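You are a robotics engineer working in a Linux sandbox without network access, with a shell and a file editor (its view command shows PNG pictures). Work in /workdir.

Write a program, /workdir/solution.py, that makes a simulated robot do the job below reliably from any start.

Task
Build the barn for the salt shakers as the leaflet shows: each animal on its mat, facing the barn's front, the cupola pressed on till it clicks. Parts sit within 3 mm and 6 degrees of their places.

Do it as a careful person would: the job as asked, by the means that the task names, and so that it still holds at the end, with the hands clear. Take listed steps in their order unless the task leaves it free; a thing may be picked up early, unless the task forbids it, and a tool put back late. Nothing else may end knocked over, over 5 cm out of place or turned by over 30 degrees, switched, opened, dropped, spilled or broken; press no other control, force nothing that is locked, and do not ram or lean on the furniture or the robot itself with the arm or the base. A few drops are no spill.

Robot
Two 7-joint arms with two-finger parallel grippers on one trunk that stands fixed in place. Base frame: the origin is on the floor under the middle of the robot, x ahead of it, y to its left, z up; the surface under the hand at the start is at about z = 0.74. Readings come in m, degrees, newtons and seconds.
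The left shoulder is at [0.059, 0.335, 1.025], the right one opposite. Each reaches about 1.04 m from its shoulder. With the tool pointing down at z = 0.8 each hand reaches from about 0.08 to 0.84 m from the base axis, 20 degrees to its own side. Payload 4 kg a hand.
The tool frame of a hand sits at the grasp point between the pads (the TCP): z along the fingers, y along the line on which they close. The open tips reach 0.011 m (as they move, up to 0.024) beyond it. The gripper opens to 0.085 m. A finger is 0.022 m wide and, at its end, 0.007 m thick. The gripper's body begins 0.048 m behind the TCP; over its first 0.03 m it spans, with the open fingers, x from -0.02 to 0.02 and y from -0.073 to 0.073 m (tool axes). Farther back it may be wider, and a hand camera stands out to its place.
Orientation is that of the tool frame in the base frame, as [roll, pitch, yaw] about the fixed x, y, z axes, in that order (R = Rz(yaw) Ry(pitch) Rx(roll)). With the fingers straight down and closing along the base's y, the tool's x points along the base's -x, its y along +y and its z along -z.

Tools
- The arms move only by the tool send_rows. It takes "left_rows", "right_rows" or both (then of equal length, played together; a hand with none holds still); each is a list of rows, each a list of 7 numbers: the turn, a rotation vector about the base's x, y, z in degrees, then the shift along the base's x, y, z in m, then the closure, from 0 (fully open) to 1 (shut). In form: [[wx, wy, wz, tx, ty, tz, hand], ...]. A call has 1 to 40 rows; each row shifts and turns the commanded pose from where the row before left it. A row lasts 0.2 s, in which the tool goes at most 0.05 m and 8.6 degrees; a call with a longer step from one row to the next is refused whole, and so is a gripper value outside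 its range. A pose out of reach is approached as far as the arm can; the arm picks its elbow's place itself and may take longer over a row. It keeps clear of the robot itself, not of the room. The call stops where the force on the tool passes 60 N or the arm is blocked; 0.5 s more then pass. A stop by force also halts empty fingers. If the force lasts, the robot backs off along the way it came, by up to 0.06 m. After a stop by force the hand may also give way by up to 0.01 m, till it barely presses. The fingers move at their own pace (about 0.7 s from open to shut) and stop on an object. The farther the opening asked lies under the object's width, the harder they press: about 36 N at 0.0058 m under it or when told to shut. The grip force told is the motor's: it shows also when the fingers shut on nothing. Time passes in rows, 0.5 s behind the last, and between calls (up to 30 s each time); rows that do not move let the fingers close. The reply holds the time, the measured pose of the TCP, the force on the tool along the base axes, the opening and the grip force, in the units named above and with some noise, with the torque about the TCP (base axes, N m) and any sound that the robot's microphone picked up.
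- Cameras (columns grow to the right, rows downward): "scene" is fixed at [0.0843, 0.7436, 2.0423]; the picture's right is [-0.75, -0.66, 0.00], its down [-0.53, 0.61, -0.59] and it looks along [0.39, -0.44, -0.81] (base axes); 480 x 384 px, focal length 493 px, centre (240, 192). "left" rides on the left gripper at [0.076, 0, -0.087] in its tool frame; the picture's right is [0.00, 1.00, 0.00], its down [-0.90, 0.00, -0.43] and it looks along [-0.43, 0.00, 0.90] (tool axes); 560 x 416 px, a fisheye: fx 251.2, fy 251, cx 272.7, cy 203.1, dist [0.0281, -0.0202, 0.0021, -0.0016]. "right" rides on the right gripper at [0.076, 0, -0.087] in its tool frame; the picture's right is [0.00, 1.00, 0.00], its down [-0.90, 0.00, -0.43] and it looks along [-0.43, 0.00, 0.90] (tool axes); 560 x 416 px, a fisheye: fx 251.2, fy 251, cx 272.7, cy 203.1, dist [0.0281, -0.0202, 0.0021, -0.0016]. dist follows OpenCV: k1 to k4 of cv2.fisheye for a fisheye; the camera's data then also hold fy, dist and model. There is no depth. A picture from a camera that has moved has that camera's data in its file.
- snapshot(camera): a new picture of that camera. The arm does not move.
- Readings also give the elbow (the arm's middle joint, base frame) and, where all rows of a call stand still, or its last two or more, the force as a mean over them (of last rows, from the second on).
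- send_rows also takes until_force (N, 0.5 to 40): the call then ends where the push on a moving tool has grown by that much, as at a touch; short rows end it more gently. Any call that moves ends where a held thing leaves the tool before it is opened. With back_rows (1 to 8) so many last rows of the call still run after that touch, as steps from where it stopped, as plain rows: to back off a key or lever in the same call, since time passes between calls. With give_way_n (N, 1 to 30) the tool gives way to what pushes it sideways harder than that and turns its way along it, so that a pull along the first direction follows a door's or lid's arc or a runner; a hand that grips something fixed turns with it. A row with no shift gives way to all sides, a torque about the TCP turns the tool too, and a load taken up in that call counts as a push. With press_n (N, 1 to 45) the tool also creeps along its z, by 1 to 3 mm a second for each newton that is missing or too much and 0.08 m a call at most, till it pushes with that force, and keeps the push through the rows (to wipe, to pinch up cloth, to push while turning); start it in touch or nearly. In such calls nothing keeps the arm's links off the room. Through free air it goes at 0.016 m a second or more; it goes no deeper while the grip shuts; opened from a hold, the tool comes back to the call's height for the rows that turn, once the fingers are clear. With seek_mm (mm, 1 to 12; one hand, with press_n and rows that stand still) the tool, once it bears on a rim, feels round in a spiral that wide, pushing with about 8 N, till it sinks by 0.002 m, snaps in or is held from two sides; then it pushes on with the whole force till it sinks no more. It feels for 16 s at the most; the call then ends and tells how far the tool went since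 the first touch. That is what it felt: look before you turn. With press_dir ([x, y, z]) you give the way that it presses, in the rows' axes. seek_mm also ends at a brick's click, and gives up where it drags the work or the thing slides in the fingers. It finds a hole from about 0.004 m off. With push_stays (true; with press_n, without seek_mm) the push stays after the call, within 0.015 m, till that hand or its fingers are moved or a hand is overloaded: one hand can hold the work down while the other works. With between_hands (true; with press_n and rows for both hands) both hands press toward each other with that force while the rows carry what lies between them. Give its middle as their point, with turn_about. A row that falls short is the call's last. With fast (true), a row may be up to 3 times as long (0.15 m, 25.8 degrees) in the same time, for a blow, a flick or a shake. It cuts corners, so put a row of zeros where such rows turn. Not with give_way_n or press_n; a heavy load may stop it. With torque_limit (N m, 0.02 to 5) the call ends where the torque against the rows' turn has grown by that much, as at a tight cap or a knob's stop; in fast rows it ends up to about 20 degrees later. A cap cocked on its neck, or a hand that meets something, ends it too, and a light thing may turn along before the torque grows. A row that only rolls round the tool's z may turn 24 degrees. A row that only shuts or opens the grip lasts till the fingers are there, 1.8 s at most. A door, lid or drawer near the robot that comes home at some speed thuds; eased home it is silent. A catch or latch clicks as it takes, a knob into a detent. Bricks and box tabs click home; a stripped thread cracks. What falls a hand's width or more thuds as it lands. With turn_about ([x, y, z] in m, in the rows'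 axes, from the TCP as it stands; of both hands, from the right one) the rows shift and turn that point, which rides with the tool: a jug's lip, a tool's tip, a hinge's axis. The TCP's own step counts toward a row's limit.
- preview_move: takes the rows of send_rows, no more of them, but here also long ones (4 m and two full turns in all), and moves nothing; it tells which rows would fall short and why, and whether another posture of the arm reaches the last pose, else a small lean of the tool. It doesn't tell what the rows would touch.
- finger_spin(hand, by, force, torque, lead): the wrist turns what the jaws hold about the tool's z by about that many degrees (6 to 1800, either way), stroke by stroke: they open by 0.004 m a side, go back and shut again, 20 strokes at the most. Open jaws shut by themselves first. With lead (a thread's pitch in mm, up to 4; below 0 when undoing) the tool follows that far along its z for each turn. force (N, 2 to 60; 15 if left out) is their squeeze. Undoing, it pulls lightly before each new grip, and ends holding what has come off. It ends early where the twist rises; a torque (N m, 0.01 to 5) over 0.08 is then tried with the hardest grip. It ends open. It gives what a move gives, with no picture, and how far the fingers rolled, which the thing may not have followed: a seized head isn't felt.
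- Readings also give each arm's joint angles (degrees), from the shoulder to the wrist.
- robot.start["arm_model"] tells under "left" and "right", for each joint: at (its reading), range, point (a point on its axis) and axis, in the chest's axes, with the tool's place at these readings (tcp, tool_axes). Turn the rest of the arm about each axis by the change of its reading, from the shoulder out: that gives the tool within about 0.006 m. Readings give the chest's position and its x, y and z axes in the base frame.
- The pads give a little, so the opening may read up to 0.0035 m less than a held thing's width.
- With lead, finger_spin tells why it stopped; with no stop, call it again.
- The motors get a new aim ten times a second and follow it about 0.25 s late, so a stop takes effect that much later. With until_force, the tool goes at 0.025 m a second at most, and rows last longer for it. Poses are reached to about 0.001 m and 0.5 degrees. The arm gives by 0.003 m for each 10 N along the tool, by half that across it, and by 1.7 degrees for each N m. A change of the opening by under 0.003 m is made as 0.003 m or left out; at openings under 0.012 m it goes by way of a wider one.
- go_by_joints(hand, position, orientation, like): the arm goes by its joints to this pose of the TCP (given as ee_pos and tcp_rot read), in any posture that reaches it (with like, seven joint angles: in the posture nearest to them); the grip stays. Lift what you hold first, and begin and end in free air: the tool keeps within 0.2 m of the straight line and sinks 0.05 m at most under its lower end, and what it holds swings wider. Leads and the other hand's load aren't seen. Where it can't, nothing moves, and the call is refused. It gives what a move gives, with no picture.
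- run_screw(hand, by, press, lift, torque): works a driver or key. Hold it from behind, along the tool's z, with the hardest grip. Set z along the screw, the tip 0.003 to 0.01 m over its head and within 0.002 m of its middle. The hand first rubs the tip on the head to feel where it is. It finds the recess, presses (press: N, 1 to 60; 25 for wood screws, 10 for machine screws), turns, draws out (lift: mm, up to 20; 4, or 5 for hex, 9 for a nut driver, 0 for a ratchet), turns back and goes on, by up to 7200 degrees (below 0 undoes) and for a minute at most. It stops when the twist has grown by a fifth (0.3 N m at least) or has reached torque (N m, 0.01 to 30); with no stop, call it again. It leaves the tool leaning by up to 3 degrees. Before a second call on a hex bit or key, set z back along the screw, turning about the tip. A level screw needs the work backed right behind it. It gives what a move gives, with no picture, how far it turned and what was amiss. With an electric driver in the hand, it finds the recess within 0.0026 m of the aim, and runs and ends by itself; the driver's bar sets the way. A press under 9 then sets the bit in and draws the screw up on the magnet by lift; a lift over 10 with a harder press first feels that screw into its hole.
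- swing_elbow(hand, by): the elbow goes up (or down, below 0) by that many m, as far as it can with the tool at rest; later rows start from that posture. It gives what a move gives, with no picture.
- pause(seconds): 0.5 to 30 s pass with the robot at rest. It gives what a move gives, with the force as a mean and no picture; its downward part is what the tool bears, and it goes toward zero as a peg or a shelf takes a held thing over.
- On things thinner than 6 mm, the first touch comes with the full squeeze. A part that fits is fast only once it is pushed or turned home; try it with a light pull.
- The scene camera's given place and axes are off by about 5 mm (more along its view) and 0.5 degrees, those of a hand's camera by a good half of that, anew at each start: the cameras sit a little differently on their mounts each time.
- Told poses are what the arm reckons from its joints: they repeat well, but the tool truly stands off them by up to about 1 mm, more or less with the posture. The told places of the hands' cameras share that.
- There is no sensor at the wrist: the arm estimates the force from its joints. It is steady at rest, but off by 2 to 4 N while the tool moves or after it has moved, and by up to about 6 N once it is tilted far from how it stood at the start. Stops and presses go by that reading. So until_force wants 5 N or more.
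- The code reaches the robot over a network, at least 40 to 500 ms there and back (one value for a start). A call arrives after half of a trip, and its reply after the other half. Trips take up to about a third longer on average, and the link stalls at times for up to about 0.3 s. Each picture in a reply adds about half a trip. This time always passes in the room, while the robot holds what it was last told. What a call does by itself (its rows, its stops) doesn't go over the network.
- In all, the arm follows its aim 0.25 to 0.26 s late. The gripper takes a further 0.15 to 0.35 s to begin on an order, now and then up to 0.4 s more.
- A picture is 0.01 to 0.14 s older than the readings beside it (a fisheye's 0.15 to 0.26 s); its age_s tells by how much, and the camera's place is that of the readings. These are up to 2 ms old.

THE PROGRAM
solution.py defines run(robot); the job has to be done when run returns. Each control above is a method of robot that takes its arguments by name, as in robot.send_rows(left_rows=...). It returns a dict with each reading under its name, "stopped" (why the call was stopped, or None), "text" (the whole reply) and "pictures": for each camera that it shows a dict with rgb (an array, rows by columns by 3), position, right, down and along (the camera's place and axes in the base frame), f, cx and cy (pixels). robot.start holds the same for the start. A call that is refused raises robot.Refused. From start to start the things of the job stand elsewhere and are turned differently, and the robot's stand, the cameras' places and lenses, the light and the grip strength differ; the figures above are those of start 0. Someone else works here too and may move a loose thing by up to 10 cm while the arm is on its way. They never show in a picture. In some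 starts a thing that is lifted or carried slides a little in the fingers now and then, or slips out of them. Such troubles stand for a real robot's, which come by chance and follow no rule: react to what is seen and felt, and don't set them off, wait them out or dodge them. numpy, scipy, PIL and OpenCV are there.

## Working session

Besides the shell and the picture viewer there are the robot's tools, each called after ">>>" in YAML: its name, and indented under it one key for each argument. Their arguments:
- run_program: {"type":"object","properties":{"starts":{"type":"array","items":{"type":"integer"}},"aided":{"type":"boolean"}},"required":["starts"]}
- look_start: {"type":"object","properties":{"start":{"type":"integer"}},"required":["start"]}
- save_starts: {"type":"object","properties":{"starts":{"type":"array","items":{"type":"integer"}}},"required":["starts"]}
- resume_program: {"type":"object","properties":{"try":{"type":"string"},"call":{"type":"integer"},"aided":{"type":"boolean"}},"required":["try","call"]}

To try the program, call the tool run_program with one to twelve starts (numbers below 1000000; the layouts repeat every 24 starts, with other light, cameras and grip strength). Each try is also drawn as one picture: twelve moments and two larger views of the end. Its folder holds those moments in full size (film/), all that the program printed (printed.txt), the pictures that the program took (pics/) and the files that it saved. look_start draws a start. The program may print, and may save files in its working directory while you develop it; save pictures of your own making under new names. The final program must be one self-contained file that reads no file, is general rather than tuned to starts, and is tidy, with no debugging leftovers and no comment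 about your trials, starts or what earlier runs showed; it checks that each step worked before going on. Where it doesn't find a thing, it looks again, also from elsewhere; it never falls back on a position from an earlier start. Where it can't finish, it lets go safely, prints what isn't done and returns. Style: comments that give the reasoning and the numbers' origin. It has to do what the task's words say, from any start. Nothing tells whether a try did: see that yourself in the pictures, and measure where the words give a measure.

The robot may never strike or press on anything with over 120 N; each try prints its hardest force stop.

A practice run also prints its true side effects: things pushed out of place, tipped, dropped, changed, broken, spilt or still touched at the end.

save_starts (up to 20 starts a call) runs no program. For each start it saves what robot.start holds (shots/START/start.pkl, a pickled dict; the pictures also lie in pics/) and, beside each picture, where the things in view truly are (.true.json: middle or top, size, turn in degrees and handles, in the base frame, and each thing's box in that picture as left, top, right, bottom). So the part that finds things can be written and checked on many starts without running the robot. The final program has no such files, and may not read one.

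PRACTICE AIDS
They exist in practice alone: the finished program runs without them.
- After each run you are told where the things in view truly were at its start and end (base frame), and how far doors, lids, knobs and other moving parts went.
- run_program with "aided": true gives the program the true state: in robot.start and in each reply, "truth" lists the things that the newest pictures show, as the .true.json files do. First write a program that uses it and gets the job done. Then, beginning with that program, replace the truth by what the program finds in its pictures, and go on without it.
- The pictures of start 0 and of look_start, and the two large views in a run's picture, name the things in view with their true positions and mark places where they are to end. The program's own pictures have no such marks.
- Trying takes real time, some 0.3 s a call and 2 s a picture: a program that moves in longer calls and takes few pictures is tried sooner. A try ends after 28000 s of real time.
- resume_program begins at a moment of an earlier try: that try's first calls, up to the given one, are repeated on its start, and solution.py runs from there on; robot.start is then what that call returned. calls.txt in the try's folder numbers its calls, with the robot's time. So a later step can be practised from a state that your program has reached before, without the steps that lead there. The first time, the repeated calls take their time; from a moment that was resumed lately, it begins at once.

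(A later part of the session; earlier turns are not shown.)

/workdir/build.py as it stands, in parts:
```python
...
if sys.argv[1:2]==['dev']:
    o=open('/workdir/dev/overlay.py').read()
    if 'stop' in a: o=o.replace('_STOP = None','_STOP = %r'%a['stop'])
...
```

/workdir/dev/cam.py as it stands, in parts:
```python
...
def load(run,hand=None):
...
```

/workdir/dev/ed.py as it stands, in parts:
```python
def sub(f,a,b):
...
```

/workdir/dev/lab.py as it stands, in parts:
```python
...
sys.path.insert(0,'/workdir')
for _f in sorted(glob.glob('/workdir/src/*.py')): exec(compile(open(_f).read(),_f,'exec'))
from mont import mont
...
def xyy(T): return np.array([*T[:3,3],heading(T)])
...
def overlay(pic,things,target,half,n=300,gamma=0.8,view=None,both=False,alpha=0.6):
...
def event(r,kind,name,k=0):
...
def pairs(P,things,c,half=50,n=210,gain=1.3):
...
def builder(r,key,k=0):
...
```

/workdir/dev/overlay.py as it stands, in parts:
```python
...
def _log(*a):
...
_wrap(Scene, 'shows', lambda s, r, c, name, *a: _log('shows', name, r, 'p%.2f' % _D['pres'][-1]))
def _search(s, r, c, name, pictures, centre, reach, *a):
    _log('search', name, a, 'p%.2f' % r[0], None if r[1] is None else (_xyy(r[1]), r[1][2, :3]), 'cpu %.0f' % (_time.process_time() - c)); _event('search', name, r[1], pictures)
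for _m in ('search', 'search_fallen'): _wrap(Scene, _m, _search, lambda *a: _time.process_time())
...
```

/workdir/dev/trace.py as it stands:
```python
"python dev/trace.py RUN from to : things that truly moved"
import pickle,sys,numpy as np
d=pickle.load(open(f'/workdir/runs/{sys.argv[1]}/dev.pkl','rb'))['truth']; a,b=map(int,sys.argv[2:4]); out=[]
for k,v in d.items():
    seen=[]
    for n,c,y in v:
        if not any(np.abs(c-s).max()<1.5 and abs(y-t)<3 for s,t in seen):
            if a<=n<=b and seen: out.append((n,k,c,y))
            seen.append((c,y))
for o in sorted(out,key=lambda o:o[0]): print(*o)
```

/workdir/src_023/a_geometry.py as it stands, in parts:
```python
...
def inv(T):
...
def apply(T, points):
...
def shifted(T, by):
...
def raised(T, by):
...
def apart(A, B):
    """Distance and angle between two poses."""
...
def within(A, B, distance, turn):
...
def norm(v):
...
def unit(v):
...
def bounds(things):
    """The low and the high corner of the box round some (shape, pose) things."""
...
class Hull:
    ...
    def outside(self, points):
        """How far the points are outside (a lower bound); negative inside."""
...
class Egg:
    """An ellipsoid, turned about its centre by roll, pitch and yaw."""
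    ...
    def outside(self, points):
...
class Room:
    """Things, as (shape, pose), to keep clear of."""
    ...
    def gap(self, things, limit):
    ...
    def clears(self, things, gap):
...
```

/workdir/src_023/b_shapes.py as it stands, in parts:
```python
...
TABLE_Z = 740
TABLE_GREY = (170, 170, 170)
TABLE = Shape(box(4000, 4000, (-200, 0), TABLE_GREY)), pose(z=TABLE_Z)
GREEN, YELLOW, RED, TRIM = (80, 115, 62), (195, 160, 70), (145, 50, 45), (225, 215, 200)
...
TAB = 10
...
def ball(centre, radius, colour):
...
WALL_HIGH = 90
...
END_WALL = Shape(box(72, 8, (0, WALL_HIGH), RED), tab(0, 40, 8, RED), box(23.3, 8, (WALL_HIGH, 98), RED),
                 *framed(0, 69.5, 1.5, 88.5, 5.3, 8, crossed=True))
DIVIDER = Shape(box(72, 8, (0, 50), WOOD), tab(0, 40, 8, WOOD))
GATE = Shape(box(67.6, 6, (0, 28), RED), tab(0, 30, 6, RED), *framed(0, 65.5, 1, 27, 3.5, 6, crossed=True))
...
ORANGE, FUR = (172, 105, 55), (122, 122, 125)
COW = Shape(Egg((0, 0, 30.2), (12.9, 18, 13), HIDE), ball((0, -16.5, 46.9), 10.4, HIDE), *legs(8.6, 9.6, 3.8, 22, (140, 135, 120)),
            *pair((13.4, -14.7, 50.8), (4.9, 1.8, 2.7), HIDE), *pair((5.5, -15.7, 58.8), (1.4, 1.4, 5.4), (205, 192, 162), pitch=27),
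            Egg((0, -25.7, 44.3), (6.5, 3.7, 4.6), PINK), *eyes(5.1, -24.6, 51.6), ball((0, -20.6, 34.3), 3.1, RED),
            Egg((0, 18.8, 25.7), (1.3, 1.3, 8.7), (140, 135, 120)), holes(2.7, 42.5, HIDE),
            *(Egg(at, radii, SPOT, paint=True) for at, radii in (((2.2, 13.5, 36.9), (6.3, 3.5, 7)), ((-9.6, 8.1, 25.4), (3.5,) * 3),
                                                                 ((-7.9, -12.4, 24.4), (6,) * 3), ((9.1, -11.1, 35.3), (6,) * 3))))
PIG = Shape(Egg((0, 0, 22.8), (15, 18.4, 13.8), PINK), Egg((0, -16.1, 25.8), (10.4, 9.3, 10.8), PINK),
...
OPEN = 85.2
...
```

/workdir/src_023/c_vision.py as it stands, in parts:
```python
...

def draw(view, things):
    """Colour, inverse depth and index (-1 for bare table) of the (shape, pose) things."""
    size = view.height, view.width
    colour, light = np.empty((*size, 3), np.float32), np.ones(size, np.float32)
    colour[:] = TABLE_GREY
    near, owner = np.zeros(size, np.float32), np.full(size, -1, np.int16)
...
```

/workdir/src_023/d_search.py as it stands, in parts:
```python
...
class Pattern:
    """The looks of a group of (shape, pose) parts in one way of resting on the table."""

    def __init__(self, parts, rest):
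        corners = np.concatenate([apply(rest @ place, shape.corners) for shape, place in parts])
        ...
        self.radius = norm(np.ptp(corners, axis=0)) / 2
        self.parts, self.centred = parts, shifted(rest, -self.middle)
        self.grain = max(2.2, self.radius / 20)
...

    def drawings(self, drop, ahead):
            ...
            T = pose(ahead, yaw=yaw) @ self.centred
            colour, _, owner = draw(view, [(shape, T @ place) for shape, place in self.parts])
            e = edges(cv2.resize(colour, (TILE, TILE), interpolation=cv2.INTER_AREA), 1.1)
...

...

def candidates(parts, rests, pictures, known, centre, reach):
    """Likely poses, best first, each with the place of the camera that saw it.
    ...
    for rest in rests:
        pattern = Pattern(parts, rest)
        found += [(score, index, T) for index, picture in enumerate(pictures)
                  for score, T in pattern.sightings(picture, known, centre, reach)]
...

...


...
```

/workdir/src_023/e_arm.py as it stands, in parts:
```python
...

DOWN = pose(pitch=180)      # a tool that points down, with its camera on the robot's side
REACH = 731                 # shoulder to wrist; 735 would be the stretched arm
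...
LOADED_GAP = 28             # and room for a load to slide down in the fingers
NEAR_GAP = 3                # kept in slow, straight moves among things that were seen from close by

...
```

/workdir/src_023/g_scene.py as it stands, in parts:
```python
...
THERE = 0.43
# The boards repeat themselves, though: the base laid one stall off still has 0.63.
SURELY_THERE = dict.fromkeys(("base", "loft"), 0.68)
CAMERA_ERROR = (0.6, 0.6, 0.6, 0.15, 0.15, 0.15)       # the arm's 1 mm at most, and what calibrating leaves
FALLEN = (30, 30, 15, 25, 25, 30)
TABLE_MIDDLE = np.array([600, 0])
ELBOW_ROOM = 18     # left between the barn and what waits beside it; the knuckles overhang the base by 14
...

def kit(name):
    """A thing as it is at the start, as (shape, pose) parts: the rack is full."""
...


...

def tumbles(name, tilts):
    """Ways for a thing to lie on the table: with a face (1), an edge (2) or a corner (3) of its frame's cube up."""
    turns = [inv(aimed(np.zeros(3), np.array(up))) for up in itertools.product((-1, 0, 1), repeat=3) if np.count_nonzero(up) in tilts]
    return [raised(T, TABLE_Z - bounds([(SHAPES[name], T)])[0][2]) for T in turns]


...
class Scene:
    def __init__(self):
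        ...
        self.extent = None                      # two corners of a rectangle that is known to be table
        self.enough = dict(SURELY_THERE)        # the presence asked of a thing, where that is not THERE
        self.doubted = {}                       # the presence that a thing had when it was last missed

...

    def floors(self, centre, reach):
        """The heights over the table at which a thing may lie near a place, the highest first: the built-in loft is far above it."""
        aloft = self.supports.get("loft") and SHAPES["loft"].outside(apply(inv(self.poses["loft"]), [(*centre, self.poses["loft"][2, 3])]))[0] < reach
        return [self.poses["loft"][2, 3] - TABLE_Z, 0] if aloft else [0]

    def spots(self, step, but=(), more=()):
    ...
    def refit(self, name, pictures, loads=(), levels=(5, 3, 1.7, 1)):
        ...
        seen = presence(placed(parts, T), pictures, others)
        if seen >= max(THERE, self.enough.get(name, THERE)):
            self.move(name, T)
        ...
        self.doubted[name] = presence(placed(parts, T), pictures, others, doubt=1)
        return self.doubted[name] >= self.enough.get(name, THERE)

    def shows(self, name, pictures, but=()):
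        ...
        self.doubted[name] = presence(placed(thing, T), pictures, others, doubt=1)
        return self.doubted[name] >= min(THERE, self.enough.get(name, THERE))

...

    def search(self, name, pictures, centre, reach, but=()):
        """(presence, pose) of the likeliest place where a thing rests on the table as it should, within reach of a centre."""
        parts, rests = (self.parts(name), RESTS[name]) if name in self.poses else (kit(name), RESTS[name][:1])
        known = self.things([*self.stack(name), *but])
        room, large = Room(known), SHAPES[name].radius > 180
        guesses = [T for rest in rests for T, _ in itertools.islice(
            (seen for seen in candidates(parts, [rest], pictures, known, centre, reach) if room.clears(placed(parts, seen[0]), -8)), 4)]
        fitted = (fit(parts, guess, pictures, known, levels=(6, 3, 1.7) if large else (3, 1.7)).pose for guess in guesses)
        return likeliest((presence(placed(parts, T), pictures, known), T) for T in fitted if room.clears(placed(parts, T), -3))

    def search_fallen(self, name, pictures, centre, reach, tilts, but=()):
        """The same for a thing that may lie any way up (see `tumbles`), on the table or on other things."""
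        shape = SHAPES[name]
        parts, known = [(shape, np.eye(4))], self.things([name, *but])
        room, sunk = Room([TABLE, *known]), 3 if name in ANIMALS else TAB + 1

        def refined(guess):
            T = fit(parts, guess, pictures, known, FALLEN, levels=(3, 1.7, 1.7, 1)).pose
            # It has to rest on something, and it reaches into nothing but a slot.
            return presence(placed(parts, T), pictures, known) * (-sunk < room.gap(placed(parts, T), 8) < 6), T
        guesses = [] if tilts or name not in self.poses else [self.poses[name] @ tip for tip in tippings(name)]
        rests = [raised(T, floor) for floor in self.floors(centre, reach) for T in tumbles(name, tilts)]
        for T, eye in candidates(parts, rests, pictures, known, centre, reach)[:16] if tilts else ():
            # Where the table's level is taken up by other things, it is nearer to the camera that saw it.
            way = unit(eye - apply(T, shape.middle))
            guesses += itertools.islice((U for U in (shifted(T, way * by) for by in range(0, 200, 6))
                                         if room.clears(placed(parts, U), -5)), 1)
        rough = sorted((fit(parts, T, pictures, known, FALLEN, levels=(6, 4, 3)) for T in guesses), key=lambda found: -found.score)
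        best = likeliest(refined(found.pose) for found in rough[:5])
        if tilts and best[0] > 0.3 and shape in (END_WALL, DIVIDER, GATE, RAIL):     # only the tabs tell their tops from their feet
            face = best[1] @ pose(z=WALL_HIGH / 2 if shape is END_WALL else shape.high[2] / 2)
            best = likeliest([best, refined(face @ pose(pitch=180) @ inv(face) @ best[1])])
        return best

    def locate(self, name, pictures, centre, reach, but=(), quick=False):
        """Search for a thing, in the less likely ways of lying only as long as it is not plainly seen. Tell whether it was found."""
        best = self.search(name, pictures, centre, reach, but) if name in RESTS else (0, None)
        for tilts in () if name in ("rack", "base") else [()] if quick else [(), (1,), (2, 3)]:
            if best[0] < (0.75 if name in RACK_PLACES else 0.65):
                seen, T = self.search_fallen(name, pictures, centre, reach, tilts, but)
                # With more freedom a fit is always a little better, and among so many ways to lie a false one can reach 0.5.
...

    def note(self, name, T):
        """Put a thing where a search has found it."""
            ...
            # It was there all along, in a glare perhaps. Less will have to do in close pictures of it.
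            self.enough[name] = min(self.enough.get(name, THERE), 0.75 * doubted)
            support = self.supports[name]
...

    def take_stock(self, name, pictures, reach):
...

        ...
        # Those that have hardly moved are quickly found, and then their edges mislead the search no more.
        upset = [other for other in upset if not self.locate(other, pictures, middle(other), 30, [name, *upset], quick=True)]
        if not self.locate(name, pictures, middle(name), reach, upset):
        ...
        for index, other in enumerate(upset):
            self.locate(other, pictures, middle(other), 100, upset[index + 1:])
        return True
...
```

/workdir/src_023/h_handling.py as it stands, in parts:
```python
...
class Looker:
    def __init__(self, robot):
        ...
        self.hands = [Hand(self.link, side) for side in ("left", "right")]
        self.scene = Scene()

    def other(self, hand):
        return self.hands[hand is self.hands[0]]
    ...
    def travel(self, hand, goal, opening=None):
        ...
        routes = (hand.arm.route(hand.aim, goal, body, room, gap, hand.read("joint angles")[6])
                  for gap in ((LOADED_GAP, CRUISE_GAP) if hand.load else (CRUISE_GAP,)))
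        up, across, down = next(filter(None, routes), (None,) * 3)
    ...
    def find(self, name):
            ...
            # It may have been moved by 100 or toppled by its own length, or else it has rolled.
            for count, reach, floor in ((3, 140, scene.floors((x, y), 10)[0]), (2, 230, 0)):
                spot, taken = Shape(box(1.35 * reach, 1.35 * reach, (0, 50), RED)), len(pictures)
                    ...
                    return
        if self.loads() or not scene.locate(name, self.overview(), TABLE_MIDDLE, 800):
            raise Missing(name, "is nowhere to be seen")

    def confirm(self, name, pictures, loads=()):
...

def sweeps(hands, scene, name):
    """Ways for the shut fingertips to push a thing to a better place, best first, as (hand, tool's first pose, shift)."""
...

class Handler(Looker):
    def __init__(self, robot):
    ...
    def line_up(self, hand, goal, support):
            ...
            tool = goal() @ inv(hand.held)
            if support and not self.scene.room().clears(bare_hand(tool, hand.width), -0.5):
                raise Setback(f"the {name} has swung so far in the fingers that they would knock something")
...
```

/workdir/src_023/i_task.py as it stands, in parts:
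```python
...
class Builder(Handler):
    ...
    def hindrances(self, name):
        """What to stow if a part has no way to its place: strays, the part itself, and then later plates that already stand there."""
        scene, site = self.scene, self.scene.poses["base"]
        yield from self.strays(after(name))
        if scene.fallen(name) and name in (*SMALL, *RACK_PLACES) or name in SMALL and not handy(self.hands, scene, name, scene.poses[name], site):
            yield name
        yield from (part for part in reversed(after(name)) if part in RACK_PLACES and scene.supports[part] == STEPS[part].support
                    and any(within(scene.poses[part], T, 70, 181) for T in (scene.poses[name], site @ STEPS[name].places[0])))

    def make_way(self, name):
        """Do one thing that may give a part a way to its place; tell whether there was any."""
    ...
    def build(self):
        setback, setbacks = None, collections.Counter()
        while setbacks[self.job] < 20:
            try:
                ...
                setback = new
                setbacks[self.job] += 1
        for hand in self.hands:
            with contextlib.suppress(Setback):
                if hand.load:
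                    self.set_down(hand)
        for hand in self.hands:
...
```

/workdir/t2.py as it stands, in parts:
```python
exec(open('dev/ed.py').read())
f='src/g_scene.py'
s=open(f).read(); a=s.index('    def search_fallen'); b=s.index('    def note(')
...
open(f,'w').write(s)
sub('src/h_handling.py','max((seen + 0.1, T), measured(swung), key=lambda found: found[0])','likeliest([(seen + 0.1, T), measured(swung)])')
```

```bash
cd /workdir; cat > e.py <<'E'
exec(open('dev/ed.py').read())
# cow
sub('src/b_shapes.py','*legs(8.6, 9.6, 3.8, 22, (140, 135, 120)),','*legs(8.6, 9.6, 3.8, 22, HIDE),')
sub('src/b_shapes.py','''(1.3, 1.3, 8.7), (140, 135, 120)), holes(2.7, 42.5, HIDE),
            *(Egg(at, radii, SPOT, paint=True) for at, radii in (((2.2, 13.5, 36.9), (6.3, 3.5, 7)), ((-9.6, 8.1, 25.4), (3.5,) * 3),
                                                                 ((-7.9, -12.4, 24.4), (6,) * 3), ((9.1, -11.1, 35.3), (6,) * 3))))''',
'''(1.3, 1.3, 8.7), HIDE), holes(2.7, 42.5, HIDE), ball((0, 2.5, 17.9), 4.3, PINK),
            *(Egg(at, radii, SPOT, paint=True) for at, radii in (
                ((2.5, 13.6, 35.7), (6.6, 3.3, 7.2)), ((-8.9, -0.7, 21.2), (4.8, 8.4, 6.6)), ((-7.7, -14.4, 26.7), (4.8,) * 3),
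                ((7.7, -12.5, 33.7), (8.1,) * 3), ((5.8, 10.8, 8.1), (5.7, 5.3, 10.7)), ((-8.3, 8.7, 10.6), (5.4, 4.8, 12.8)))))''')
# grounds
sub('src/c_vision.py','''def draw(view, things):
    """Colour, inverse depth and index (-1 for bare table) of the (shape, pose) things."""''','''def draw(view, things, ground=TABLE_GREY):
    """Colour, inverse depth and index (-1 for bare ground) of the (shape, pose) things."""''')
sub('src/c_vision.py','colour[:] = TABLE_GREY','colour[:] = ground')
sub('src/d_search.py','''in one way of resting on the table."""

    def __init__(self, parts, rest):''','''in one way of resting on a ground of some colour."""

    def __init__(self, parts, rest, ground):''')
sub('src/d_search.py','self.parts, self.centred = parts, shifted(rest, -self.middle)','self.parts, self.centred, self.ground = parts, shifted(rest, -self.middle), ground')
sub('src/d_search.py','for shape, place in self.parts])','for shape, place in self.parts], self.ground)')
sub('src/d_search.py','def candidates(parts, rests, pictures, known, centre, reach):','def candidates(parts, rests, pictures, known, centre, reach, ground=TABLE_GREY):')
sub('src/d_search.py','Pattern(parts, rest)\n','Pattern(parts, rest, ground)\n')
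f='src/g_scene.py'
sub(f,'''# The boards repeat themselves, though: the base laid one stall off still has 0.63.
SURELY_THERE = dict.fromkeys(("base", "loft"), 0.68)
''','''# The boards repeat themselves, though: laid one stall off, the bare base still has 0.63.
BARE_BOARD_THERE, LADEN_BOARD_THERE = 0.68, 0.55
''')
sub(f,'''def tumbles(name, tilts):
    """Ways for a thing to lie on the table: with a face (1), an edge (2) or a corner (3) of its frame's cube up."""
    turns = [inv(aimed(np.zeros(3), np.array(up))) for up in itertools.product((-1, 0, 1), repeat=3) if np.count_nonzero(up) in tilts]
    return [raised(T, TABLE_Z - bounds([(SHAPES[name], T)])[0][2]) for T in turns]
''','''def settlings(shape):
    """The eight ways up to which a rounded thing rolls most often: from any way up, it goes to where its middle lies lower."""
    skin, ups = shape.skin(2.5), ball((0, 0, 0), 1, RED).skin(0.09)
    heights = -(ups @ (skin - skin.mean(0)).T).min(1)
    ends = np.where(ups @ ups.T > math.cos(math.radians(15)), heights, np.inf).argmin(1)
    for _ in range(6):
        ends = ends[ends]
    return [ups[end] for end, _ in collections.Counter(ends).most_common(8)]


def tumbles(name, askew):
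    """Ways for a thing to lie on the table: as it would by itself, or with an edge or a corner of its frame's cube up."""
    shape = SHAPES[name]
    ups = [np.array(up) for up in itertools.product((-1, 0, 1), repeat=3) if any(up) and (np.count_nonzero(up) > 1) == askew]
    turns = [inv(aimed(np.zeros(3), up)) for up in (settlings(shape) if name in ANIMALS and not askew else ups)]
    return [raised(T, TABLE_Z - bounds([(shape, T)])[0][2]) for T in turns]
''')
sub(f,'''self.enough = dict(SURELY_THERE)        # the presence asked of a thing, where that is not THERE''','''self.faint = {}                         # the presence that has to do for a thing which shows badly''')
sub(f,'''    def floors(self, centre, reach):
        """The heights over the table at which a thing may lie near a place, the highest first: the built-in loft is far above it."""
        aloft = self.supports.get("loft") and SHAPES["loft"].outside(apply(inv(self.poses["loft"]), [(*centre, self.poses["loft"][2, 3])]))[0] < reach
        return [self.poses["loft"][2, 3] - TABLE_Z, 0] if aloft else [0]
''','''    def floors(self, centre, reach, but=()):
        """What a thing may lie on near a place, the highest first: the boards, and the table."""
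        floors = [Floor(0, TABLE_GREY, centre, reach)]
        for name in {"loft", "base", "rack"} & set(self.poses) - set(but):
            shape, T = SHAPES[name], self.poses[name]
            if shape.outside(apply(inv(T), [(*centre, T[2, 3])]))[0] < reach:
                area = (T[:2, 3], shape.radius) if shape.radius < reach else (centre, reach)
                floors.append(Floor(T[2, 3] - TABLE_Z, shape.solids[0].colour, *area))
        return sorted(floors, key=lambda floor: -floor.height)

    def haunts(self, name):
        """Where a thing was, and the slots or the mat that it may have dropped into."""
        places = [self.poses.get(name), name in RACK_PLACES and self.rack_place(name),
                  name in STEPS and self.poses["base"] @ STEPS[name].places[0]]
        return [T for T in places if isinstance(T, np.ndarray)]

    def asked(self, name):
        """The presence that a thing needs to count as being there."""
        board = LADEN_BOARD_THERE if len(self.stack(name)) > 1 else BARE_BOARD_THERE
        return min(board if name in ("base", "loft") and not self.supports[name] else THERE, self.faint.get(name, 1))
''')
sub(f,'''FALLEN = (30, 30, 15, 25, 25, 30)
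''','''FALLEN = (30, 30, 15, 25, 25, 30)
''')
sub(f,'''def kit(name):''','''Floor = collections.namedtuple("Floor", "height colour centre reach")     # over the table, and where to search on it


def kit(name):''')
sub(f,'if seen >= max(THERE, self.enough.get(name, THERE)):','if seen >= max(THERE, self.asked(name)):')
sub(f,'return self.doubted[name] >= self.enough.get(name, THERE)','return self.doubted[name] >= self.asked(name)')
sub(f,'return self.doubted[name] >= min(THERE, self.enough.get(name, THERE))','return self.doubted[name] >= min(THERE, self.asked(name))')
sub(f,'self.enough[name] = min(self.enough.get(name, THERE), 0.75 * doubted)','self.faint[name] = min(self.faint.get(name, 1), 0.75 * doubted)')
s=open('/workdir/'+f).read(); a=s.index('    def search(self'); b=s.index('    def note(self')
new='''    def search(self, name, pictures, centre, reach, but=()):
        """(presence, pose) of the likeliest place where a thing rests on the table as it should, within reach of a centre."""
        parts, rests = (self.parts(name), RESTS[name]) if name in self.poses else (kit(name), RESTS[name][:1])
        known = self.things([*self.stack(name), *but])
        room, large = Room(known), SHAPES[name].radius > 180
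        # A board with things on it has most likely just been nudged, and it has not been turned round.
        guesses = [self.poses[name]] if name in self.poses and len(parts) > 1 else []
        for rest in rests:
            seen = (T for T, _ in candidates(parts, [rest], pictures, known, centre, reach)
                    if room.clears(placed(parts, T), -8) and (len(parts) == 1 or within(T, self.poses.get(name, T), math.inf, 90)))
            guesses += itertools.islice(seen, 4)
        fitted = (fit(parts, guess, pictures, known, levels=(6, 3, 1.7) if large else (3, 1.7)).pose for guess in guesses)
        return likeliest((presence(placed(parts, T), pictures, known), T) for T in fitted if room.clears(placed(parts, T), -3))

    def sighted(self, name, pictures, centre, reach, askew, but):
        """Rough poses of a thing that may lie any way up, on the table or on other things."""
        shape, rests = SHAPES[name], tumbles(name, askew)
        parts, known = [(shape, np.eye(4))], self.things([name, *but])
        room, floors = Room([TABLE, *known]), self.floors(centre, reach, [name, *but])
        for floor in floors:
            seen = candidates(parts, [raised(T, floor.height) for T in rests], pictures, known, floor.centre, floor.reach, floor.colour)
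            for T, eye in seen[:8 + 8 // len(floors)]:
                # Where that level is taken up by other things, it is nearer to the camera that saw it.
                way = unit(eye - apply(T, shape.middle))
                yield from itertools.islice((U for U in (shifted(T, way * by) for by in range(0, 200, 6))
                                             if room.clears(placed(parts, U), -5)), 1)

    def search_fallen(self, name, pictures, guesses, but):
        """(presence, pose) of the likeliest way for a thing to lie, from some rough poses."""
        shape = SHAPES[name]
        parts, known = [(shape, np.eye(4))], self.things([name, *but])
        # It has to rest on something. Its tabs may be in a slot, and an animal's ears sink into what it lies on.
        room, sunk = Room([TABLE, *known]), 8 if name in ANIMALS else TAB + 1

        def fitted(guess, levels):
            return fit(parts, guess, pictures, known, FALLEN, pose(*apply(guess, shape.middle)), levels)

        def refined(guess):
            T = fitted(guess, (3, 1.7, 1.7, 1)).pose
            return presence(placed(parts, T), pictures, known) * (-sunk < room.gap(placed(parts, T), 8) < 6), T
        rough = sorted((fitted(T, (6, 4, 3)) for T in guesses), key=lambda found: -found.score)
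        best = likeliest(refined(found.pose) for found in rough[:6])
        if best[0] > 0.3 and shape in (END_WALL, DIVIDER, GATE, RAIL):
            # Only the tabs tell their tops from their feet, and one that stands is seldom on its head.
            face = best[1] @ pose(z=WALL_HIGH / 2 if shape is END_WALL else shape.high[2] / 2)
            best = max(best, refined(face @ pose(pitch=180) @ inv(face) @ best[1]), key=lambda found: found[0] + 0.05 * found[1][2, 2])
        return best

    def locate(self, name, pictures, centre, reach, but=(), least=THERE, quick=False):
        """Search for a thing, in the less likely ways of lying only as long as it is not plainly seen. Tell whether it was found."""
        best = self.search(name, pictures, centre, reach, but) if name in RESTS else (0, None)
        haunts = [T @ tip for T in self.haunts(name) if norm(T[:2, 3] - centre) < reach + SHAPES[name].radius for tip in tippings(name)]
        stages = [haunts, *(self.sighted(name, pictures, centre, reach, askew, but) for askew in (False, True))]
        for guesses in () if name in ("rack", "base") else stages[:1] if quick else stages:
            if best[0] < (0.75 if name in RACK_PLACES else 0.65):
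                seen, T = self.search_fallen(name, pictures, guesses, but)
                # With more freedom a fit is always a little better, and among so many ways to lie a false one can reach 0.5.
                best = (seen, T) if seen > max(best[0] + 0.05, 0.53 * (guesses is not haunts)) else best
        if best[0] >= least:
            self.note(name, best[1])
        return best[0] >= least

'''
open('/workdir/'+f,'w').write(s[:a]+new+s[b:])
sub(f,'30, [name, *upset], quick=True)]','30, [name, *upset], 0.6, quick=True)]')
sub(f,'''            self.locate(other, pictures, middle(other), 100, upset[index + 1:])''','''            # It may just be in shadow, so another place has to be much the likelier.
            self.locate(other, pictures, middle(other), 100, upset[index + 1:], max(THERE, self.doubted[other] + 0.25))''')
f='src/h_handling.py'
sub(f,'scene.floors((x, y), 10)[0])','scene.floors((x, y), 10, [name])[0].height)')
sub(f,'''                  for gap in ((LOADED_GAP, CRUISE_GAP) if hand.load else (CRUISE_GAP,)))''','''                  for gap in (LOADED_GAP, CRUISE_GAP, NARROW_GAP)[not hand.load:])''')
sub('src/e_arm.py','''NEAR_GAP = 3 ''','''NARROW_GAP = 11             # those errors alone, for where there is no other way
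NEAR_GAP = 3 ''')
sub(f,'if support and not self.scene.room().clears(bare_hand(tool, hand.width), -0.5):','if not self.scene.room().clears(bare_hand(tool, hand.width), -0.5):')
sub('dev/overlay.py','''def _search(s, r, c, name, pictures, centre, reach, *a):
    _log('search', name, a, ''','''def _search(s, r, c, name, pictures, *a):
    _log('search', name, a[-1:], ''')
E
python e.py; cat > dev/bench.py <<'E'
"replay take_stock on the collected events. python dev/bench.py idx..."
exec(open('dev/lab.py').read())
S=pickle.load(open('v/stocks.pkl','rb'))
_sf,_s=Scene.search_fallen,Scene.search; tr=[]
def w(f,tag):
    def g(s,name,*a,**k):
        r=f(s,name,*a,**k); tr.append('%s%s%.2f'%('' if name==cur else name[:9]+':',tag,r[0])); return r
    return g
Scene.search_fallen=w(_sf,'f'); Scene.search=w(_s,'u')
for i in map(int,sys.argv[1:]):
    r,name,k,c,y=S[i]; cur=name; tr.clear(); e,sc,P=event(r,'stock',name,k); t=time.process_time()
    for p in P: p.riders+=[(SHAPES[n],T) for n,T in e['loads']]
    old=dict(sc.poses); ok=sc.take_stock(name,P,140); T=sc.poses[name]
    lo,hi=bounds([(SHAPES[name],T)]); m=apply(T,SHAPES[name].middle)
    print(i,r,name,ok,'err %.0f'%norm(m-c),'up',T[2,:3].round(1),'sup',sc.supports[name],'moved',[n for n in old if n not in sc.stack(name) and not within(old[n],sc.poses[n],3,3)],' '.join(tr),'cpu %.0f'%(time.process_time()-t),flush=True)
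E
python - <<'E'
exec(open('/workdir/dev/lab.py').read())
for n in ANIMALS: print(n,np.array(settlings(SHAPES[n])).round(1).tolist())
E
(timeout 560 python dev/bench.py 47 24 28 20 41 33 27 43 > v/b1.txt 2>&1 &  timeout 560 python dev/bench.py 35 17 21 22 25 45 23 18 30 31 39 44 > v/b2.txt 2>&1; wait); cat v/b1.txt v/b2.txt
```

```text
cow [[-1.0, -0.2, 0.0], [1.0, -0.3, -0.0], [-0.0, 0.9, 0.4], [1.0, 0.0, 0.1], [0.7, 0.7, 0.1], [0.0, 0.0, 1.0], [-0.4, 0.9, 0.3]]
pig [[-1.0, 0.2, 0.0], [1.0, 0.0, 0.1], [0.0, 0.0, 1.0], [-0.1, -0.2, -1.0], [-0.0, 0.8, 0.5], [-0.0, 0.8, -0.6], [0.0, -1.0, 0.3]]
rabbit [[-1.0, 0.3, -0.1], [0.9, 0.3, -0.1], [-0.5, -0.8, -0.3], [0.5, -0.8, -0.3], [0.0, 0.0, 1.0], [-0.2, -0.9, -0.4]]
hen [[0.9, -0.1, -0.4], [-0.9, -0.1, -0.4], [0.0, -1.0, 0.2], [-0.7, 0.7, 0.1], [0.0, 0.0, 1.0]]
owl [[-0.1, -1.0, -0.0], [0.0, 1.0, -0.0], [-1.0, 0.2, -0.1], [1.0, 0.2, -0.1], [0.8, 0.6, 0.1], [-0.8, 0.6, 0.1], [0.0, 0.0, 1.0]]
47 023_start79 right divider True err 0 up [0.2 0.9 0.4] sup None moved ['middle gate', 'right gate'] middle ga:f0.51 right gat:f0.67 f0.78 middle ga:f0.69 middle ga:f0.70 middle ga:f0.46 cpu 55
24 023_start70 rail True err 1 up [0. 0. 1.] sup rack moved [] f0.68 f0.68 f0.00 cpu 47
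28 023_start73 cow True err 2 up [-1.   0.2 -0. ] sup None moved [] u0.22 f0.00 f0.69 cpu 17
20 023_start69 pig False err 138 up [0. 0. 1.] sup None moved [] u0.33 f-0.00 f0.46 f0.00 cpu 65
41 023_start77 base True err 3 up [0. 0. 1.] sup None moved [] u0.78 cpu 6
33 023_start74 base True err 1 up [0. 0. 1.] sup None moved [] u0.49 back wall:f0.36 back wall:f0.41 back wall:f0.33 left end :f0.31 left end :f0.29 left end :f0.22 cpu 157
27 023_start72 right end wall True err 1 up [-0.3 -0.9 -0.2] sup None moved [] f0.21 f0.91 cpu 17
43 023_start77 gable True err 2 up [-0.  -0.3  0.9] sup None moved [] f0.89 cpu 3
35 023_start75 base True err 1 up [-0. -0.  1.] sup None moved [] u0.64 hen:u0.06 hen:f0.35 hen:f0.26 hen:f0.15 cpu 115
17 023_start68 back wall True err 1 up [0. 0. 1.] sup rack moved [] f0.84 cpu 7
21 023_start70 back wall True err 1 up [-0.  0.  1.] sup None moved [] f0.74 f0.85 cpu 30
22 023_start70 left end wall True err 0 up [0. 0. 1.] sup rack moved [] f0.86 cpu 6
25 023_start71 gable True err 1 up [0. 0. 1.] sup rack moved [] f0.85 cpu 3
45 023_start78 gable True err 1 up [0. 0. 1.] sup rack moved [] f0.89 cpu 3
23 023_start70 right gate True err 0 up [ 0. -0.  1.] sup rack moved [] f0.79 cpu 4
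18 023_start68 right divider True err 1 up [ 0.2 -0.9  0.5] sup None moved ['left end wall'] left end :f0.85 f0.26 f0.70 f0.43 cpu 66
30 023_start74 left end wall True err 1 up [-0.1 -1.   0.2] sup None moved [] f0.21 f0.91 cpu 19
31 023_start74 right gate True err 9 up [-0.  0.  1.] sup None moved [] f0.76 cpu 4
39 023_start77 left end wall True err 1 up [-0.4  0.9  0.1] sup None moved ['right divider', 'middle gate'] right div:f0.69 middle ga:f0.73 right gat:f0.29 f0.12 f0.88 right gat:f0.23 right gat:f0.24 right gat:f0.04 cpu 66
44 023_start78 right end wall True err 2 up [-1. -0. -0.] sup None moved [] f0.11 f0.91 cpu 19
```

```bash
cd /workdir; python dev/trace.py 023_start74 315 360 | cut -c1-100; awk '$1>=321 && $1<=345' runs/023_start74/log.txt | grep -v "   \. " | grep -v "shows.*True" | cut -c1-170; cat > t.py <<'E'
exec(open('dev/lab.py').read())
e,sc,P=event('023_start74','stock','right gate',0); sc.take_stock('right gate',P,140); T=sc.poses['right gate']; print(xyy(T),T[2,:3],xyy(sc.rack_place('right gate')))
cv2.imwrite('v/a.png',pairs(P,sc.things(),apply(T,GATE.middle),half=60,n=300,gain=1.1))
E
python t.py
```

```text
321 stall gate [474. 178. 781.] -91.0
322 stall gate [500. 164. 775.] 92.0
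339 stall gate [502. 164. 776.] 93.0
340 stall gate [502. 164. 792.] 93.0
341 stall gate [721. -77. 955.] -91.0
342 stall gate [719. -76. 956.] -89.0
343 stall gate [719. -76. 917.] -90.0
353 stall gate [475. 180. 917.] 88.0
354 stall gate [475. 178. 916.] 88.0
355 stall gate [476. 178. 791.] 88.0
 321  844.8 DROP right gate at [497.1  77.3 897.3]
 323  851.8 !! fit_in the right gate has slipped out of the fingers
 323  851.8 !!!!! RECOVER right gate the right gate has slipped out of the fingers
 333  881.3 search right gate ((), []) p0.00 (array([ 502.3,   74.9,  898.8, -101. ]), array([ 0.1, -0.4,  0.9])) cpu 4
 333  881.3 search right gate ((1,), []) p0.81 (array([500.9, 164.4, 784.5,  92.2]), array([ 0.,  0., -1.])) cpu 7
 333  881.3 ===== right gate
 333  881.3 plan right gate None  cpu 1
 333  881.3 plan right gate ('6.6', 'left', array([717.9, -67.7, 915.2]))  cpu 1
 336  906.7 refit right gate True p0.84 moved [-0.3 -0.2  0.  -0.3] at [501.1 164.7 784.5 -87.5]
 336  906.7 GRIP right gate left tip [-3.9  0.   6.6] w 6.0 lean 40 open 13 margin 3.5
[500.78 164.29 756.88 -87.46] [-0.    0.01  1.  ] [474.78 177.67 756.   -91.46]
```

View /workdir/v/a.png

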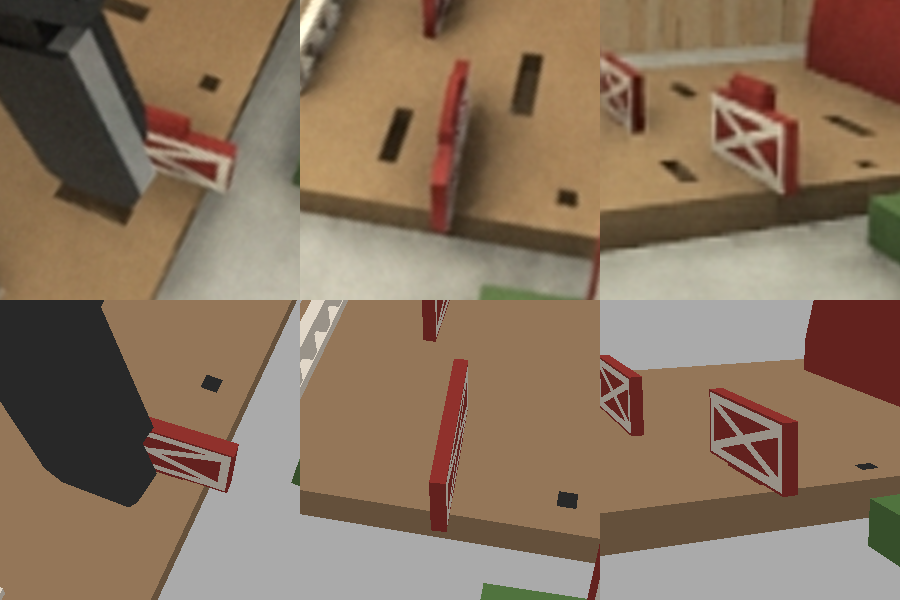

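```bash
cd /workdir; cat > e.py <<'E'
exec(open('dev/ed.py').read())
f='src/g_scene.py'
sub(f,'''            # Only the tabs tell their tops from their feet, and one that stands is seldom on its head.
''','''            # Only the tabs tell their tops from their feet. Right over its slots, a plate does not stand on its head.
''')
sub(f,'''            best = max(best, refined(face @ pose(pitch=180) @ inv(face) @ best[1]), key=lambda found: found[0] + 0.05 * found[1][2, 2])
''','''            best = max(best, refined(face @ pose(pitch=180) @ inv(face) @ best[1]),
                       key=lambda found: found[0] + 0.1 * any(apart(found[1], T)[0] < 6 for T in self.sockets(name)))
''')
sub(f,'''    def haunts(self, name):
        """Where a thing was, and the slots or the mat that it may have dropped into."""
        places = [self.poses.get(name), name in RACK_PLACES and self.rack_place(name),
                  name in STEPS and self.poses["base"] @ STEPS[name].places[0]]
        return [T for T in places if isinstance(T, np.ndarray)]
''','''    def sockets(self, name):
        """A part's places in the rack and in the barn, which it may have dropped into."""
        return ([self.rack_place(name)] if name in RACK_PLACES else []) + (
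            [self.poses["base"] @ STEPS[name].places[0]] if name in STEPS and "base" in self.poses else [])
''')
sub(f,'''        haunts = [T @ tip for T in self.haunts(name) if norm(T[:2, 3] - centre) < reach + SHAPES[name].radius for tip in tippings(name)]
        stages = [haunts,''','''        haunts = [T @ tip for T in self.sockets(name) + ([self.poses[name]] if name in self.poses else [])
                  if norm(T[:2, 3] - centre) < reach + SHAPES[name].radius for tip in tippings(name)]
        stages = [haunts,''')
f='src/h_handling.py'
s=open('/workdir/'+f).read(); a=s.index('def sweeps('); b=s.index('class Handler')
new='''def pushes(scene, name):
    """Pushes that would leave a thing better placed, best first, as (a point in it for the fingertips, shift)."""
    shape, T = SHAPES[name], scene.poses[name]
    for socket in scene.sockets(name) if name in RACK_PLACES else ():
        if within(T, socket, 6, 40) and not within(T, socket, 6, 8):
            # A plate that leans in its slots is pushed near its top, to a little beyond upright.
            top, upright = (apply(U, (0, 0, shape.high[2] - 12)) for U in (T, socket))
            yield top, (upright - top) * (1.1, 1.1, 0)
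            return
    low, high = bounds([(shape, T)])
    floor, middle = max(low[2], TABLE_Z), (low + high) / 2
    beside = Room([thing for thing in scene.things([name]) if bounds([thing])[1][2] > floor + 3])
    touching = min(1, beside.gap([(shape, T)], 2) - 1)      # it may lie on one of them

    def drawback(shift):
        """For being near other things, outside the hands' easy reach, or near the table's edge."""
        at = (middle + shift)[:2]
        easy, safe = np.clip(at, (400, -400), (620, 400)), np.clip(at, scene.extent[0][:2] + 15, scene.extent[1][:2] - 15)
        return (60 - beside.gap([(shape, shifted(T, shift))], 60)) / 20 + norm(at - easy) / 50 + norm(at - safe) / 10 + norm(shift) / 200
    shifts = [far * pose(yaw=bearing)[:3, 0] for bearing in range(0, 360, 15) for far in (40, 80, 120)]
    rated, now = [(drawback(shift), shift) for shift in shifts], drawback(np.zeros(3))
    for cost, shift in sorted(rated, key=lambda option: option[0]):
        if cost < now - 0.3 and beside.clears([(shape, shifted(T, shift * share)) for share in (0.25, 0.5, 0.75)], touching):
            yield np.r_[middle[:2], floor + SKIM], shift


def sweeps(hands, scene, name):
    """Ways for the shut fingertips to make such a push, best first, as (hand, tool's first pose, shift)."""
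    itself = Room([(SHAPES[name], scene.poses[name])])
    for point, shift in pushes(scene, name):
        beside = Room([thing for thing in scene.things([name]) if bounds([thing])[1][2] > point[2] + 1])
        behind = pose(*point, math.degrees(math.atan2(-shift[1], -shift[0])))
        stances = [(hand, behind @ pose(0, aside, yaw=turn, pitch=pitch, roll=roll) @ pose(z=tip_reach(0) + 0.15 * abs(pitch + roll)) @ DOWN, aside)
                   for hand in hands for aside in (0, -8, 8, -16, 16) for turn in (0, 90, 180, 270)
                   for pitch, roll in ((0, 0), (-30, 0), (30, 0), (0, -30), (0, 30))]
        stances = [(effort(hand.arm, tool) + abs(aside) / 20, hand, tool) for hand, tool, aside in stances]
        for _, hand, tool in sorted((option for option in stances if option[0] < math.inf), key=lambda option: option[0])[:40]:
            # The fingers come down just behind the thing, in a line that meets it.
            lined = (shifted(tool, -back * unit(shift)) for back in itertools.count(0, 2))
            start = next(U for U in lined if itself.clears([(gripper(0), raised(U, up)) for up in (0, 10, 25, 50)], 2.5))
            way = [raised(start, up) for up in (10, 25, 50)] + [shifted(start, shift * share) for share in np.linspace(0, 1, 6)]
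            if (not within(start, tool, 1, 1) and all(hand.arm.ease(U) > 0 and beside.clears(hand.body(U, 0), 2) for U in way)
                    and beside.clears(hand.body(raised(way[-1], 70), OPEN), 10)):
                yield hand, start, shift


'''
open('/workdir/'+f,'w').write(s[:a]+new+s[b:])
# caps
sub('src/e_arm.py','''DOWN = pose(pitch=180) ''','''class Lost(Exception):
    """A part is not on the table any more, as far as all searching can tell."""


DOWN = pose(pitch=180) ''')
sub(f,'''        if self.loads() or not scene.locate(name, self.overview(), TABLE_MIDDLE, 800):
            raise Missing(name, "is nowhere to be seen")
''','''        if not self.loads():
            self.hunts[name] += 1
            if self.hunts[name] > 2:
                raise Lost(f"the {name} is not to be found")
            if scene.locate(name, self.overview(), TABLE_MIDDLE, 800):
                return
        raise Missing(name, "is nowhere to be seen")
''')
sub(f,'''        self.scene = Scene()
''','''        self.scene = Scene()
        self.hunts = collections.Counter()      # how often the whole table has been searched for a thing
''')
f='src/i_task.py'
sub(f,'''                setbacks[self.job] += 1
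''','''                setbacks[self.job] += 1
            except Lost as loss:
                print(f"Giving up: {loss}.")
                break
''')
sub(f,'setbacks[self.job] < 20','setbacks[self.job] < 14')
sub(f,'''        """What to stow if a part has no way to its place: strays, the part itself, and then later plates that already stand there."""''',
'''        """What to stow if a part has no way to its place: strays, the part itself,
        small things close beside it, and then later plates that already stand there."""''')
sub(f,'''            yield name
        yield from (part''','''            yield name
        itself = Room([(SHAPES[name], scene.poses[name])])
        yield from (other for other in after(name) if other in SMALL and other in scene.poses and not scene.supports[other]
                    and not itself.clears([(SHAPES[other], scene.poses[other])], ELBOW_ROOM))
        yield from (part''')
E
python e.py; cat > t.py <<'E'
exec(open('dev/lab.py').read())
def fix(b):
    b.scene.faint={}; b.hunts=collections.Counter(); return b
def show(b,name):
    sc=b.scene; goals=[sc.poses['base']@p for p in STEPS[name].places]; t=time.time()
    p=b.plan(name,goals); print(name,xyy(sc.poses[name]),sc.poses[name][2,:3],'plan',p and (p.cost,bool(p.then)),'hind',list(b.hindrances(name)))
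    s=next(sweeps(b.hands,sc,name),None); print('  sweep',s and (s[0].side,s[1][:3,3],s[1][:3,2],s[2]),'%.0fs'%(time.time()-t))
b=fix(builder('023_start77','gable',1)); show(b,'gable')
b=fix(builder('023_start72','right end wall',1)); show(b,'right end wall')
for h in b.hindrances('right end wall'):
    if h in SMALL:
        pl=next(parkings(b.hands,b.scene,h,b.scene.poses['base'])); p=b.plan(h,pl); print(h,p and p.cost,xyy(pl[0]))
        if p: b.scene.add(h,pl[p.goal]); show(b,'right end wall')
E
python t.py; python dev/bench.py 31 24
```

```text
gable [709.56 346.45 759.65 -81.95] [ 0.   -0.34  0.94] plan None hind ['gable']
  sweep ('left', array([757.51, 353.61, 875.27]), array([ 0.49,  0.08, -0.87]), array([-36.68,  -6.07,   0.  ])) 1s
right end wall [524.07  88.67 768.48 160.63] [-0.29 -0.95 -0.15] plan None hind ['right end wall', 'pig', 'owl']
  sweep None 1s
pig 2.7366229929661516 [739.58  44.08 740.   -80.12]
right end wall [524.07  88.67 768.48 160.63] [-0.29 -0.95 -0.15] plan (np.float64(1.8222967709446432), True) hind ['right end wall', 'owl']
  sweep None 1s
owl 0.0 [ 673.58 -285.92  740.    -80.12]
right end wall [524.07  88.67 768.48 160.63] [-0.29 -0.95 -0.15] plan (np.float64(1.8222967709446432), True) hind ['right end wall']
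  sweep None 2s
31 023_start74 right gate True err 1 up [-0. -0. -1.] sup None moved [] f0.80 cpu 4
24 023_start70 rail True err 1 up [0. 0. 1.] sup rack moved [] f0.68 f0.68 f0.00 cpu 30
```

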